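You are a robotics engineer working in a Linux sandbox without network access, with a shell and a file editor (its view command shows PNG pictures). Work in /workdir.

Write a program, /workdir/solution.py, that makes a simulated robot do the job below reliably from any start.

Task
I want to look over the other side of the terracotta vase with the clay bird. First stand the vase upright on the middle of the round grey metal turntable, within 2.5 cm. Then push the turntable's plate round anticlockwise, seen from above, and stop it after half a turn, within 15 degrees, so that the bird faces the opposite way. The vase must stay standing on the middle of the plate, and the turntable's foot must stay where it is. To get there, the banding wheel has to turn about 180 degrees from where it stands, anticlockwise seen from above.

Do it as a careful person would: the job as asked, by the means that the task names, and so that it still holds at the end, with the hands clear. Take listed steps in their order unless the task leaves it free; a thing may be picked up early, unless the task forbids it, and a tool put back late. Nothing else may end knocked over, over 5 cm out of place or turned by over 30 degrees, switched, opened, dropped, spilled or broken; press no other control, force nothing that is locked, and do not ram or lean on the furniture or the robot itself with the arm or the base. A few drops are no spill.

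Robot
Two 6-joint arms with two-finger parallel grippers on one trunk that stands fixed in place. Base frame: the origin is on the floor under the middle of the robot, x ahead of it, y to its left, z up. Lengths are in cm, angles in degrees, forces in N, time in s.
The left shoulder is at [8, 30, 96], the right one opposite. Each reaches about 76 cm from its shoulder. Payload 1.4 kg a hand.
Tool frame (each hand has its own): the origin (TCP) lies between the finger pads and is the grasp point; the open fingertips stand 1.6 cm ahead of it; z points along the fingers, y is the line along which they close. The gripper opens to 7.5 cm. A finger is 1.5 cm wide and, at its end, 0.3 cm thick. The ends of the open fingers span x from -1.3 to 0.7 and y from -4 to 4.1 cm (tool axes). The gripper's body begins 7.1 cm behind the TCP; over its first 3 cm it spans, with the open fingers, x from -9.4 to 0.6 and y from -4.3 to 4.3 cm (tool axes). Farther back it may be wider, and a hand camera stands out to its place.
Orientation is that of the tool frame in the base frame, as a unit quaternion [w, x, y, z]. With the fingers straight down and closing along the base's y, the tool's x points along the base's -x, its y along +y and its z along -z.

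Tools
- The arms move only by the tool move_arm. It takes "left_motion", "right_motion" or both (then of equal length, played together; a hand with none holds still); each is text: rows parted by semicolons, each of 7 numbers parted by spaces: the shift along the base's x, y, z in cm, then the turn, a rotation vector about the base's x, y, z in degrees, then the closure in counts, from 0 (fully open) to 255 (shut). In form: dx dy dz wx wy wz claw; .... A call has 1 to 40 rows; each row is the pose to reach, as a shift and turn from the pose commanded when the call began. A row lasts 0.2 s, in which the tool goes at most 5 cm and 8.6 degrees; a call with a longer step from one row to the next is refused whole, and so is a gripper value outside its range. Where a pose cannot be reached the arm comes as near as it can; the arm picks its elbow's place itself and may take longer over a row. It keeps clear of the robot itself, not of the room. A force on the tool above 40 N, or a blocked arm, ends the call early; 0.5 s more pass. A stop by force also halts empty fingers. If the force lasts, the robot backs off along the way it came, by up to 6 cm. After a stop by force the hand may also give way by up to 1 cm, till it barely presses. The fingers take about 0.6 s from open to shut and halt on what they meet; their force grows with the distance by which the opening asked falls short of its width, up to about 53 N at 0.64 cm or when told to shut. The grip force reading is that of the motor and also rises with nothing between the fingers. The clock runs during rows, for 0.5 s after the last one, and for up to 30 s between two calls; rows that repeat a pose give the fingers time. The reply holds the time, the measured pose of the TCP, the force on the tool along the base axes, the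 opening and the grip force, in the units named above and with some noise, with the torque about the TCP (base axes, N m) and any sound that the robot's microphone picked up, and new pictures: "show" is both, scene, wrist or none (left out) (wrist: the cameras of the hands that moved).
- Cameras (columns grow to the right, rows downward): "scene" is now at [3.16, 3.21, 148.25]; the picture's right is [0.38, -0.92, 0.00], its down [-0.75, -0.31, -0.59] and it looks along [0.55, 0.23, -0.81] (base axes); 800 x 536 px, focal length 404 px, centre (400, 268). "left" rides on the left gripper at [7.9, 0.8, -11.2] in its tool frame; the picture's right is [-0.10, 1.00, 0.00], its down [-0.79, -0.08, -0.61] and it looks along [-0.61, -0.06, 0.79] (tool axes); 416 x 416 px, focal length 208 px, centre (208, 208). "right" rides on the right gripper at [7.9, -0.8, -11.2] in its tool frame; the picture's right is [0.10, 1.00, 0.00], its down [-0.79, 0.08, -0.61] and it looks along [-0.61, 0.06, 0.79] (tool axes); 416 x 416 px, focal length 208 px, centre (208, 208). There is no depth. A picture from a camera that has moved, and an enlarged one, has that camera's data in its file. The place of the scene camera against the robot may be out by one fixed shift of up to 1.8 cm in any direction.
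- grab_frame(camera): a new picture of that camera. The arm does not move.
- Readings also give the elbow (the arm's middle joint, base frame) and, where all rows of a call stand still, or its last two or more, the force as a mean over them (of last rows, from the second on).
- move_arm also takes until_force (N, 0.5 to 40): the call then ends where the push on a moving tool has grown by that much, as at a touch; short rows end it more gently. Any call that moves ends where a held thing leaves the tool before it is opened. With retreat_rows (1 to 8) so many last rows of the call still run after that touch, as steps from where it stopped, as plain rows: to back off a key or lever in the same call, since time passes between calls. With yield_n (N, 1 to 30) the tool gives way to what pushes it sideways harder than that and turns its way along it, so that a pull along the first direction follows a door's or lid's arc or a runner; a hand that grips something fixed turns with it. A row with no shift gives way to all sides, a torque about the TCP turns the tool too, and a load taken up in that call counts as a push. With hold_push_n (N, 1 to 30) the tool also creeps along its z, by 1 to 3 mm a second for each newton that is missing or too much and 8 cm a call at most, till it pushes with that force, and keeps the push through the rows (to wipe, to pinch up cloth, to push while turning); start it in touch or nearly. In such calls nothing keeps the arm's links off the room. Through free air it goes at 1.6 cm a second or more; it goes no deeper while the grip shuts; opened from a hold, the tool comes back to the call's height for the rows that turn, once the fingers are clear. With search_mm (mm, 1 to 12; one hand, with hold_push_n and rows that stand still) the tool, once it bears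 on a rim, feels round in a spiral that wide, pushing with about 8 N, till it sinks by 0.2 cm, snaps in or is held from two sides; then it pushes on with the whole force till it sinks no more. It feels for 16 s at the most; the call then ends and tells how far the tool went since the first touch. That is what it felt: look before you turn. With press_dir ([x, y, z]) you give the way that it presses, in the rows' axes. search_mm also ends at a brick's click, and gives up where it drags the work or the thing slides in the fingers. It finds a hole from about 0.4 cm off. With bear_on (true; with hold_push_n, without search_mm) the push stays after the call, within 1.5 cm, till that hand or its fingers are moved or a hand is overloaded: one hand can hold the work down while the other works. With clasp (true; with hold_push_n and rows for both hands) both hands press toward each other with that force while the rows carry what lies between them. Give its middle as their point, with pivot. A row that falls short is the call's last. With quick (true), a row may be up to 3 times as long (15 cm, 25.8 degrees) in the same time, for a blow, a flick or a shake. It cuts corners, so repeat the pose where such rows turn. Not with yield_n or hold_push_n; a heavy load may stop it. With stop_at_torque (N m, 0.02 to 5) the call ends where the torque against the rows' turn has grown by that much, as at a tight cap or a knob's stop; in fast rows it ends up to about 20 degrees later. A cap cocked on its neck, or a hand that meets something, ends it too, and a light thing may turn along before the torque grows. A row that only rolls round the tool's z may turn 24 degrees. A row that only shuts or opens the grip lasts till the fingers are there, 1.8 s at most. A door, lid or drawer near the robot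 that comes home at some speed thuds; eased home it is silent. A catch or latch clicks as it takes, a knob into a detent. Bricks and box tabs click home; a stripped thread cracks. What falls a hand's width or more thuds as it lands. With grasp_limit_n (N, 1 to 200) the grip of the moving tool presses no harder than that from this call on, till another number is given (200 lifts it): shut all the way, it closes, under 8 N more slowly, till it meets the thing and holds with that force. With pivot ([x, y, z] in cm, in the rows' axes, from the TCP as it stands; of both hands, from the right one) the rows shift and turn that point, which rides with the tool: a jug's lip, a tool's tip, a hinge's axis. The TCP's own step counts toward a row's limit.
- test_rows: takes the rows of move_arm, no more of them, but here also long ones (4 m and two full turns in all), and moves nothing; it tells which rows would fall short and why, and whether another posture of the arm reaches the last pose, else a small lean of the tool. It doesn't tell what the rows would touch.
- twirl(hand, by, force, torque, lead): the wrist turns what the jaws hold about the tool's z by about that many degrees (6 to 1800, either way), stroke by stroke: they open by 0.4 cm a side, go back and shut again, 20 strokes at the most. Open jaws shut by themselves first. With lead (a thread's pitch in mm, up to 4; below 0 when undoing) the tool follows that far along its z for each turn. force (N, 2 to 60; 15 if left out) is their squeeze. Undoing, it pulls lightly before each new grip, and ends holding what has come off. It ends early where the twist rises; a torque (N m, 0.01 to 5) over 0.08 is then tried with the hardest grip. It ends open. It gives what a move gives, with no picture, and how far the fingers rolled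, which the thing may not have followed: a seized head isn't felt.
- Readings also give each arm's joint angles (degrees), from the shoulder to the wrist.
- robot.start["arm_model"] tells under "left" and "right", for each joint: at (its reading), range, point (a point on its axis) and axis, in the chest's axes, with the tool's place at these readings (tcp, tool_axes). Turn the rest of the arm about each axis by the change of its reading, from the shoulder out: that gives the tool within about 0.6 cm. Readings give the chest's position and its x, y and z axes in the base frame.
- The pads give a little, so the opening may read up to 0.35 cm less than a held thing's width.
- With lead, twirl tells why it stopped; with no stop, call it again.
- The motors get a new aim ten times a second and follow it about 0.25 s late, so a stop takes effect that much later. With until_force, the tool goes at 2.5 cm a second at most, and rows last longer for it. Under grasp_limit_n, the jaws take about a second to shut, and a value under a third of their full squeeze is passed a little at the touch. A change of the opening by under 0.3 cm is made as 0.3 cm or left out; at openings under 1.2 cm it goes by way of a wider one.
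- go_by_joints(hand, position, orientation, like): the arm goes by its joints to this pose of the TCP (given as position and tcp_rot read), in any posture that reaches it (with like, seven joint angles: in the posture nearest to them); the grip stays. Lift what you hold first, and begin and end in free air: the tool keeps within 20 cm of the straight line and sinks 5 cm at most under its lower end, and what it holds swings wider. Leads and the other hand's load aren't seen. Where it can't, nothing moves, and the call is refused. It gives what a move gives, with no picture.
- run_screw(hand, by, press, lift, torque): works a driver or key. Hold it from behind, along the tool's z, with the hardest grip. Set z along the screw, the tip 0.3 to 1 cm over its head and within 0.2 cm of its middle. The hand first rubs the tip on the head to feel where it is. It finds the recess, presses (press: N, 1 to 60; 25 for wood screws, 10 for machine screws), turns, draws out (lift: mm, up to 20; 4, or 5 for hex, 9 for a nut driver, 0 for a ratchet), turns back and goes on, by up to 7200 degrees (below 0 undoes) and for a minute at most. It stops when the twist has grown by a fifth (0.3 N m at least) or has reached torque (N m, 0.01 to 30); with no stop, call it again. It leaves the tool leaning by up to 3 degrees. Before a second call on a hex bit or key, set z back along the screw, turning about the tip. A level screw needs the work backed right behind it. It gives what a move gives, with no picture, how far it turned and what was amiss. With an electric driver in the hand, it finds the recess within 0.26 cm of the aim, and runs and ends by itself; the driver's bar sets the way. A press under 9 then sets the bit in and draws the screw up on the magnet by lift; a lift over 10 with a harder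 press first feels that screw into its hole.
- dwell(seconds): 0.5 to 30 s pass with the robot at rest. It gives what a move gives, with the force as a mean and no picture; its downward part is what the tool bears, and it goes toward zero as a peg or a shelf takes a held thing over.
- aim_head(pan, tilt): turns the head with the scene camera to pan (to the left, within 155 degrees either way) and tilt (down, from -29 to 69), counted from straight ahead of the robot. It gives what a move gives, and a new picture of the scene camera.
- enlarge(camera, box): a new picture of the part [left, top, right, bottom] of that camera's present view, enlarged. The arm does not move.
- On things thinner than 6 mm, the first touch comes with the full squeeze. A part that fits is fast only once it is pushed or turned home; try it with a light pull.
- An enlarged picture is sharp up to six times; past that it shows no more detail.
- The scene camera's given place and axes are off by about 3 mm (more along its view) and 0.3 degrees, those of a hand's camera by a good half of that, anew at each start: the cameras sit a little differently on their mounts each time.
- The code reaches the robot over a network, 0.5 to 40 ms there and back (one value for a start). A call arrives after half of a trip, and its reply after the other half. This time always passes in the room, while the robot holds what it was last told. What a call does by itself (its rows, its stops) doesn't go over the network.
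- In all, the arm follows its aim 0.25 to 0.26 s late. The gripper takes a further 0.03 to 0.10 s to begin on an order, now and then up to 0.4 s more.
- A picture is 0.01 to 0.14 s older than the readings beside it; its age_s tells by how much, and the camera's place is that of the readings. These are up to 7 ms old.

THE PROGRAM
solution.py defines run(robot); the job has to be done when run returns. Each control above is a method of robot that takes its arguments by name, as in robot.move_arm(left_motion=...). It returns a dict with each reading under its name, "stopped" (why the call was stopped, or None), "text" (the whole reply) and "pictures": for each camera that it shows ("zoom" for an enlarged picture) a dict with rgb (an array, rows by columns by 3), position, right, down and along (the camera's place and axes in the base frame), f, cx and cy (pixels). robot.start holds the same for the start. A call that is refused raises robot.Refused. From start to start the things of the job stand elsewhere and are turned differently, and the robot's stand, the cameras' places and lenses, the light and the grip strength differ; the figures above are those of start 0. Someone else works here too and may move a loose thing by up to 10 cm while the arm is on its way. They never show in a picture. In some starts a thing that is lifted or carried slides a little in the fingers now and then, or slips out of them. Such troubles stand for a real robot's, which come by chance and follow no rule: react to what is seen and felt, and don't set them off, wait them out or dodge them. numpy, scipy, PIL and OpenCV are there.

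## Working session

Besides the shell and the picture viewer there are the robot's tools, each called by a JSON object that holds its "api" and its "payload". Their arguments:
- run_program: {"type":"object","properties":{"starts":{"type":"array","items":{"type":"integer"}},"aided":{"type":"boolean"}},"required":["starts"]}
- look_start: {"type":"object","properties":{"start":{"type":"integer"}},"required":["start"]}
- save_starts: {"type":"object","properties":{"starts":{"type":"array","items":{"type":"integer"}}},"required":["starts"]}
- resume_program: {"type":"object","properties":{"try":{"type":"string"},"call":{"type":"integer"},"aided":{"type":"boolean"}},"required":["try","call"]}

Start 0 reads:
clock: 0.0
left_position: [30.83, 29.95, 88.44]
left_tcp_rot: [0.005, 0.006, 1.0, 0.003]
left_contact_force: [0.4, -0.3, 0.2]
left_moment: [0.01, 0.02, -0.02]
left_finger_gap: 7.5
left_grip_force: 0.2
left_joint angles: [0.4, 8.0, 0.0, 118.2, 53.2, 90.3, -0.3]
left_elbow: [11.71, 30.0, 122.1]
right_position: [39.68, -30.34, 88.43]
right_tcp_rot: [0.0, 0.001, 1.0, -0.004]
right_contact_force: [0.7, 0.0, -0.2]
right_moment: [0.01, 0.02, -0.01]
right_finger_gap: 7.5
right_grip_force: 0.0
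right_joint angles: [-0.3, 26.8, 0.0, 93.4, 59.9, 90.5, -0.2]
right_elbow: [19.89, -30.09, 119.59]
chest position: [-0.01, 0.0, 96.01]
chest axes: [[1.0, 0.0, 0.0], [0.0, 1.0, 0.0], [0.0, 0.0, 1.0]]
head pan, tilt: [22.5, 53.9]
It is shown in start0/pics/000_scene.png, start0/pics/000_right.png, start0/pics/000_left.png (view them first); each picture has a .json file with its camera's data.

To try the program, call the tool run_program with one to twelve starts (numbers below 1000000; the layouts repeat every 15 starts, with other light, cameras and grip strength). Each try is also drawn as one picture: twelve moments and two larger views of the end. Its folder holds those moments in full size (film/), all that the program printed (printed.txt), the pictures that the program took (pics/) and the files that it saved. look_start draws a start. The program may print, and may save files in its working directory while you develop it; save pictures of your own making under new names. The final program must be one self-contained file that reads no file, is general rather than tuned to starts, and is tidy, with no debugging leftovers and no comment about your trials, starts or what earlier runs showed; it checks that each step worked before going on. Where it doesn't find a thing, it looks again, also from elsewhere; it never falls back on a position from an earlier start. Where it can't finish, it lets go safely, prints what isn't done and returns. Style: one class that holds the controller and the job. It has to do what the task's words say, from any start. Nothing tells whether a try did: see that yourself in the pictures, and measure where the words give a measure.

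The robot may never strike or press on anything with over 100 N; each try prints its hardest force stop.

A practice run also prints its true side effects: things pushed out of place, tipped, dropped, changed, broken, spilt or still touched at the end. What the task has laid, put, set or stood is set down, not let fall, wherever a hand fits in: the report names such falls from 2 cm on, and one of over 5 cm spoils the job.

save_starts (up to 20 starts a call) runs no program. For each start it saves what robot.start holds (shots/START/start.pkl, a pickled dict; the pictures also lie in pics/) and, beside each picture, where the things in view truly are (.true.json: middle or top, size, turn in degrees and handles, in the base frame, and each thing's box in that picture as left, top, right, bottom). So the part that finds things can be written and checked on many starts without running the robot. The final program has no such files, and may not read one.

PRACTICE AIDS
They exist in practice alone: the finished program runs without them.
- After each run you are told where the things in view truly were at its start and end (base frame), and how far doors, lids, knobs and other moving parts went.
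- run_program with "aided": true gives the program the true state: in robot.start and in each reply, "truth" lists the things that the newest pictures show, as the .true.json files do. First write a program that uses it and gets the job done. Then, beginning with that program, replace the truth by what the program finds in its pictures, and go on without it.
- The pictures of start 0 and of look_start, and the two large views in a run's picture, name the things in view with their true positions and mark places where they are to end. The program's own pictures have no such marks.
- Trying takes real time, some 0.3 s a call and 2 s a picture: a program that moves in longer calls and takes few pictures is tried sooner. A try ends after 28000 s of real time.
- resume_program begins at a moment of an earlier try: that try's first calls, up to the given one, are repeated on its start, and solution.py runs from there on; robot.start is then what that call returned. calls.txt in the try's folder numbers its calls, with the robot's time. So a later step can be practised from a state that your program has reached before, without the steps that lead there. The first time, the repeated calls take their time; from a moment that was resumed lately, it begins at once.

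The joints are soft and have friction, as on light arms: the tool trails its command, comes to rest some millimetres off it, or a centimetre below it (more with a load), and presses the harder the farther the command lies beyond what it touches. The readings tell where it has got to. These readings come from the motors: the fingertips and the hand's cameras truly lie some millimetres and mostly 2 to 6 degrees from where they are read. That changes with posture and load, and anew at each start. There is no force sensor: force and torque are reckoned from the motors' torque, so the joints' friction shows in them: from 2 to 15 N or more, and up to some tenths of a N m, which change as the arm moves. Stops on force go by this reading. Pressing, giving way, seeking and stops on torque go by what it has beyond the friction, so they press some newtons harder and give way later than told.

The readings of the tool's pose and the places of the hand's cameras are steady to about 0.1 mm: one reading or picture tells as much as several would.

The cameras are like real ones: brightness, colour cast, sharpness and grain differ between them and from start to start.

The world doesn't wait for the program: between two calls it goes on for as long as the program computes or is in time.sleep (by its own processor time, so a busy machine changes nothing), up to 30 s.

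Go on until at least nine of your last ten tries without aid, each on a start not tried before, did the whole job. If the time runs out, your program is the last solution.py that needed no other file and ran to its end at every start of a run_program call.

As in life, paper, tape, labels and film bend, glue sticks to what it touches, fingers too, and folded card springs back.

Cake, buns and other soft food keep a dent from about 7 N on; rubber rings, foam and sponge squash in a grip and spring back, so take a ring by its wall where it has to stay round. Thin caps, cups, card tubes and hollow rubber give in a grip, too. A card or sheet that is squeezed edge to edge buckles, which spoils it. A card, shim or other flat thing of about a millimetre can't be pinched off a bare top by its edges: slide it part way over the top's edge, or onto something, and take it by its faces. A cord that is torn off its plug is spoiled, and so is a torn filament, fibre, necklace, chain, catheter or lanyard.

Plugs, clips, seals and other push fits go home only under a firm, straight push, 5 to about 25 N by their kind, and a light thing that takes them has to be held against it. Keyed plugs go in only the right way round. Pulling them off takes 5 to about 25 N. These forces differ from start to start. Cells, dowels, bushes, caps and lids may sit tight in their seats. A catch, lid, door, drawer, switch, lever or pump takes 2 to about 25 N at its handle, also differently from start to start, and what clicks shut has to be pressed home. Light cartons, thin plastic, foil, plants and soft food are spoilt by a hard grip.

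```bash
cd /workdir; ls -laR . | head -50; cat start0/pics/*.json
```

```text
.:
total 16
drwxr-xr-x  4 agent agent 4096 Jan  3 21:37 .
drwxr-xr-x 22 root  root  4096 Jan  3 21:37 ..
drwxr-xr-x  2 agent agent 4096 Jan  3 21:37 pics
drwxr-xr-x  3 agent agent 4096 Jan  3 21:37 start0

./pics:
total 8
drwxr-xr-x 2 agent agent 4096 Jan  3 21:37 .
drwxr-xr-x 4 agent agent 4096 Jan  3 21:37 ..

./start0:
total 12
drwxr-xr-x 3 agent agent 4096 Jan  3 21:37 .
drwxr-xr-x 4 agent agent 4096 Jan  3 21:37 ..
drwxr-xr-x 2 agent agent 4096 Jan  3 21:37 pics

./start0/pics:
total 1048
drwxr-xr-x 2 agent agent   4096 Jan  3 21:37 .
drwxr-xr-x 3 agent agent   4096 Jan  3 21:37 ..
-rw-r--r-- 1 agent agent    193 Jan  1  1970 000_left.json
-rw-r--r-- 1 agent agent 229981 Jan  1  1970 000_left.png
-rw-r--r-- 1 agent agent    196 Jan  1  1970 000_right.json
-rw-r--r-- 1 agent agent 254520 Jan  1  1970 000_right.png
-rw-r--r-- 1 agent agent    193 Jan  1  1970 000_scene.json
-rw-r--r-- 1 agent agent 560645 Jan  1  1970 000_scene.png
{"position": [22.84, 30.57, 99.66], "right": [0.1091, 0.994, 0.0064], "down": [0.779, -0.0895, 0.6207], "along": [0.6175, -0.0627, -0.784], "f": 208.0, "cx": 208.0, "cy": 208.0, "age_s": 0.019}{"position": [31.79, -31.11, 99.75], "right": [-0.0948, 0.9954, -0.0083], "down": [0.7868, 0.0801, 0.6119], "along": [0.6098, 0.0515, -0.7909], "f": 208.0, "cx": 208.0, "cy": 208.0, "age_s": 0.05}{"position": [3.16, 3.21, 148.25], "right": [0.3823, -0.9241, 0.0], "down": [-0.7462, -0.3087, -0.5898], "along": [0.545, 0.2254, -0.8076], "f": 403.9, "cx": 400.0, "cy": 268.0, "age_s": 0.022}
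```

View /workdir/start0/pics/000_scene.png

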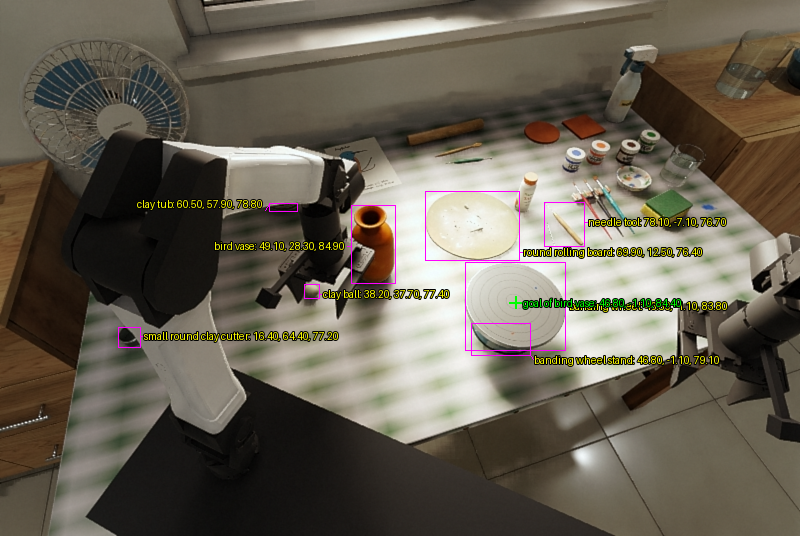

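View /workdir/start0/pics/000_left.png

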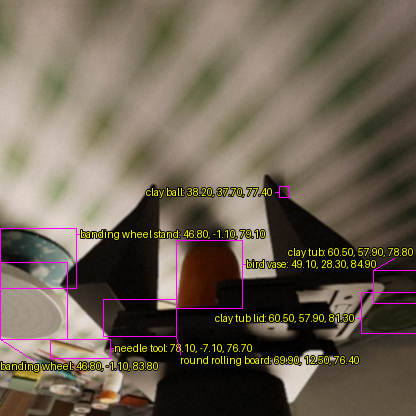

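View /workdir/start0/pics/000_right.png

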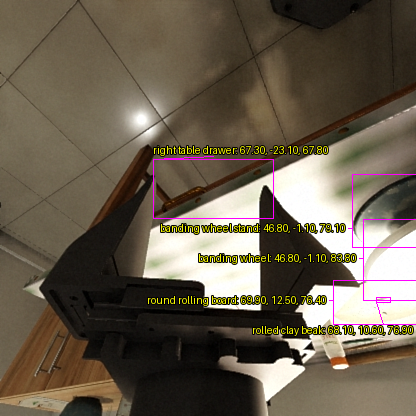

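{"api": "save_starts", "payload": {"starts": [0,1,2,3,4,5,6,7,8,9,10,11,12,13,14,15,16,17,18,19]}}

```text
shots/0: start.pkl, pics/000_scene.true.json, pics/000_right.true.json, pics/000_left.true.json
shots/1: start.pkl, pics/000_scene.true.json, pics/000_right.true.json, pics/000_left.true.json
shots/2: start.pkl, pics/000_scene.true.json, pics/000_right.true.json, pics/000_left.true.json
shots/3: start.pkl, pics/000_scene.true.json, pics/000_right.true.json, pics/000_left.true.json
shots/4: start.pkl, pics/000_scene.true.json, pics/000_right.true.json, pics/000_left.true.json
shots/5: start.pkl, pics/000_scene.true.json, pics/000_right.true.json, pics/000_left.true.json
shots/6: start.pkl, pics/000_scene.true.json, pics/000_right.true.json, pics/000_left.true.json
shots/7: start.pkl, pics/000_scene.true.json, pics/000_right.true.json, pics/000_left.true.json
shots/8: start.pkl, pics/000_scene.true.json, pics/000_right.true.json, pics/000_left.true.json
shots/9: start.pkl, pics/000_scene.true.json, pics/000_right.true.json, pics/000_left.true.json
shots/10: start.pkl, pics/000_scene.true.json, pics/000_right.true.json, pics/000_left.true.json
shots/11: start.pkl, pics/000_scene.true.json, pics/000_right.true.json, pics/000_left.true.json
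shots/12: start.pkl, pics/000_scene.true.json, pics/000_right.true.json, pics/000_left.true.json
shots/13: start.pkl, pics/000_scene.true.json, pics/000_right.true.json, pics/000_left.true.json
shots/14: start.pkl, pics/000_scene.true.json, pics/000_right.true.json, pics/000_left.true.json
shots/15: start.pkl, pics/000_scene.true.json, pics/000_right.true.json, pics/000_left.true.json
shots/16: start.pkl, pics/000_scene.true.json, pics/000_right.true.json, pics/000_left.true.json
shots/17: start.pkl, pics/000_scene.true.json, pics/000_right.true.json, pics/000_left.true.json
shots/18: start.pkl, pics/000_scene.true.json, pics/000_right.true.json, pics/000_left.true.json
shots/19: start.pkl, pics/000_scene.true.json, pics/000_right.true.json, pics/000_left.true.json
```

```bash
cd /workdir; ls shots/0 shots/0/pics; cat shots/0/pics/000_scene.true.json; python3 -c "
import pickle
d=pickle.load(open('shots/0/start.pkl','rb'))
for k,v in d.items():
    if k!='pictures': print(k,':',v)
for k,v in d['pictures'].items():
    print(k,{a:(b if a!='rgb' else b.shape) for a,b in v.items()})
"; nproc; free -g; python3 -V; pip list 2>/dev/null
```

```text
shots/0:
pics
start.pkl

shots/0/pics:
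000_left.json
000_left.png
000_left.true.json
000_right.json
000_right.png
000_right.true.json
000_scene.json
000_scene.png
000_scene.true.json
{"time_s": 0.0, "things": [{"name": "bird vase", "centre": [49.1, 28.3, 84.9], "size": [9.3, 9.5, 17.4], "yaw": 146.0, "tilt": 0, "foot_top_z": [76.2, 93.6], "box": [351, 205, 395, 283]}, {"name": "banding wheel plate", "top": [46.8, -1.1, 84.4], "size": [12.4, 12.4], "yaw": -51.0}, {"name": "banding wheel", "centre": [46.8, -1.1, 83.8], "handles": [[39.8, -6.8, 83.9]], "moves": "turns", "axis": [0.0, 0.0, 1.0], "pivot": [46.8, -1.1, 82.2], "now": -0.0, "shut_open": [0.0, 360.0], "box": [465, 262, 565, 350]}, {"name": "clay ball", "centre": [38.2, 37.7, 77.4], "corners": [[39.6, 38.0, 77.1], [37.5, 39.0, 77.4], [36.8, 37.4, 77.1], [38.8, 36.3, 77.1]], "top_z": 78.6, "box": [304, 284, 319, 298]}, {"name": "banding wheel stand", "centre": [46.8, -1.1, 79.1], "size": [13.6, 13.6, 5.8], "yaw": -51.0, "tilt": 0, "foot_top_z": [76.2, 82.0], "box": [471, 323, 530, 355]}, {"name": "right table drawer", "centre": [67.3, -23.1, 67.8], "handles": [[54.4, -33.7, 68.9]], "moves": "slides", "axis": [-0.77, -0.63, 0.0], "now": 0.0, "shut_open": [0.0, 25.0]}, {"name": "small round clay cutter", "centre": [16.4, 64.4, 77.2], "size": [4.0, 3.9, 2.0], "yaw": -51.0, "tilt": 0, "foot_top_z": [76.2, 78.2], "box": [118, 327, 140, 347]}, {"name": "clay tub lid", "centre": [60.5, 57.9, 81.3], "size": [11.0, 11.0, 1.0], "yaw": -41.0, "tilt": 0, "foot_top_z": [80.8, 81.8]}, {"name": "clay tub", "centre": [60.5, 57.9, 78.8], "size": [10.2, 10.2, 5.2], "yaw": -41.0, "tilt": 0, "foot_top_z": [76.2, 81.4], "box": [269, 203, 297, 211]}, {"name": "rolled clay beak", "centre": [68.1, 10.6, 76.9], "corners": [[69.1, 9.9, 76.8], [66.9, 12.2, 76.8], [66.7, 12.0, 76.8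], [68.8, 9.6, 76.8]], "top_z": 77.2}, {"name": "needle tool", "centre": [78.1, -7.1, 76.7], "size": [14.8, 1.1, 1.1], "yaw": 45.0, "tilt": 0, "foot_top_z": [76.1, 77.3], "box": [544, 202, 584, 246]}, {"name": "round rolling board", "centre": [69.9, 12.5, 76.4], "size": [21.9, 21.5, 0.5], "yaw": -51.0, "tilt": 0, "foot_top_z": [76.2, 76.7], "box": [425, 191, 519, 260]}]}stopped : None
text : clock: 0.0
left_position: [30.83, 29.95, 88.44]
left_tcp_rot: [0.005, 0.006, 1.0, 0.003]
left_contact_force: [0.4, -0.3, 0.2]
left_moment: [0.01, 0.02, -0.02]
left_finger_gap: 7.5
left_grip_force: 0.2
left_joint angles: [0.4, 8.0, 0.0, 118.2, 53.2, 90.3, -0.3]
left_elbow: [11.71, 30.0, 122.1]
right_position: [39.68, -30.34, 88.43]
right_tcp_rot: [0.0, 0.001, 1.0, -0.004]
right_contact_force: [0.7, 0.0, -0.2]
right_moment: [0.01, 0.02, -0.01]
right_finger_gap: 7.5
right_grip_force: 0.0
right_joint angles: [-0.3, 26.8, 0.0, 93.4, 59.9, 90.5, -0.2]
right_elbow: [19.89, -30.09, 119.59]
chest position: [-0.01, 0.0, 96.01]
chest axes: [[1.0, 0.0, 0.0], [0.0, 1.0, 0.0], [0.0, 0.0, 1.0]]
head pan, tilt: [22.5, 53.9]
clock : 0.0
left_position : [30.83, 29.95, 88.44]
left_tcp_rot : [0.005, 0.006, 1.0, 0.003]
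left_contact_force : [0.4, -0.3, 0.2]
left_moment : [0.01, 0.02, -0.02]
left_finger_gap : 7.5
left_grip_force : 0.2
left_joint angles : [0.4, 8.0, 0.0, 118.2, 53.2, 90.3, -0.3]
left_elbow : [11.71, 30.0, 122.1]
right_position : [39.68, -30.34, 88.43]
right_tcp_rot : [0.0, 0.001, 1.0, -0.004]
right_contact_force : [0.7, 0.0, -0.2]
right_moment : [0.01, 0.02, -0.01]
right_finger_gap : 7.5
right_grip_force : 0.0
right_joint angles : [-0.3, 26.8, 0.0, 93.4, 59.9, 90.5, -0.2]
right_elbow : [19.89, -30.09, 119.59]
chest position : [-0.01, 0.0, 96.01]
chest axes : [[1.0, 0.0, 0.0], [0.0, 1.0, 0.0], [0.0, 0.0, 1.0]]
head pan, tilt : [22.5, 53.9]
arm_model : {'left': {'at': [0.37, 8.02, 0.0, 118.22, 53.18, 90.29, -0.29], 'range': [[-148.0, 173.0], [-88.0, 118.0], [0.0, 0.0], [2.0, 175.0], [-88.0, 88.0], [2.0, 178.0], [-118.0, 118.0]], 'point': [[6.0, 30.0, -4.09], [8.0, 29.98, 0.0], [8.0, 29.98, 0.0], [11.68, 29.96, 26.14], [34.99, 29.81, 16.5], [39.01, 29.79, 9.14], [35.1, 29.83, 5.57]], 'axis': [[0.0, 0.0, -1.0], [0.0064, 1.0, 0.0], [0.0, 0.0, 0.0], [0.0064, 1.0, 0.0], [0.0064, 1.0, 0.0], [0.9999, -0.0064, 0.0102], [-0.0102, -0.005, 0.9999]], 'slides': [False, False, False, False, False, False, False], 'tcp': [30.84, 29.95, -7.57], 'tool_axes': [[-0.9999, 0.0115, -0.0102], [0.0115, 0.9999, 0.0051], [0.0102, 0.005, -0.9999]]}, 'right': {'at': [-0.34, 26.77, 0.0, 93.37, 59.86, 90.47, -0.2], 'range': [[-148.0, 173.0], [-88.0, 118.0], [0.0, 0.0], [2.0, 175.0], [-88.0, 88.0], [2.0, 178.0], [-118.0, 118.0]], 'point': [[6.0, -30.0, -4.09], [8.0, -30.01, 0.0], [8.0, -30.01, 0.0], [19.89, -30.08, 23.57], [44.09, -30.22, 16.46], [48.04, -30.25, 9.06], [44.09, -30.25, 5.53]], 'axis': [[0.0, 0.0, 1.0], [0.0059, 1.0, 0.0], [0.0, 0.0, 0.0], [0.0059, 1.0, 0.0], [0.0059, 1.0, 0.0], [-1.0, 0.0059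, 0.0], [-0.0001, -0.0082, -1.0]], 'slides': [False, False, False, False, False, False, False], 'tcp': [39.69, -30.35, -7.57], 'tool_axes': [[-1.0, 0.0023, 0.0], [0.0023, 1.0, -0.0082], [-0.0001, -0.0082, -1.0]]}}
scene {'position': array([  3.16,   3.21, 148.25]), 'right': array([ 0.3823, -0.9241,  0.    ]), 'down': array([-0.7462, -0.3087, -0.5898]), 'along': array([ 0.545 ,  0.2254, -0.8076]), 'f': 403.9, 'cx': 400.0, 'cy': 268.0, 'age_s': 0.022, 'rgb': (536, 800, 3)}
right {'position': array([ 31.79, -31.11,  99.75]), 'right': array([-0.0948,  0.9954, -0.0083]), 'down': array([0.7868, 0.0801, 0.6119]), 'along': array([ 0.6098,  0.0515, -0.7909]), 'f': 208.0, 'cx': 208.0, 'cy': 208.0, 'age_s': 0.05, 'rgb': (416, 416, 3)}
left {'position': array([22.84, 30.57, 99.66]), 'right': array([0.1091, 0.994 , 0.0064]), 'down': array([ 0.779 , -0.0895,  0.6207]), 'along': array([ 0.6175, -0.0627, -0.784 ]), 'f': 208.0, 'cx': 208.0, 'cy': 208.0, 'age_s': 0.019, 'rgb': (416, 416, 3)}
2
               total        used        free      shared  buff/cache   available
Mem:               3           0           3           0           0           3
Swap:              0           0           0
Python 3.13.15
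```

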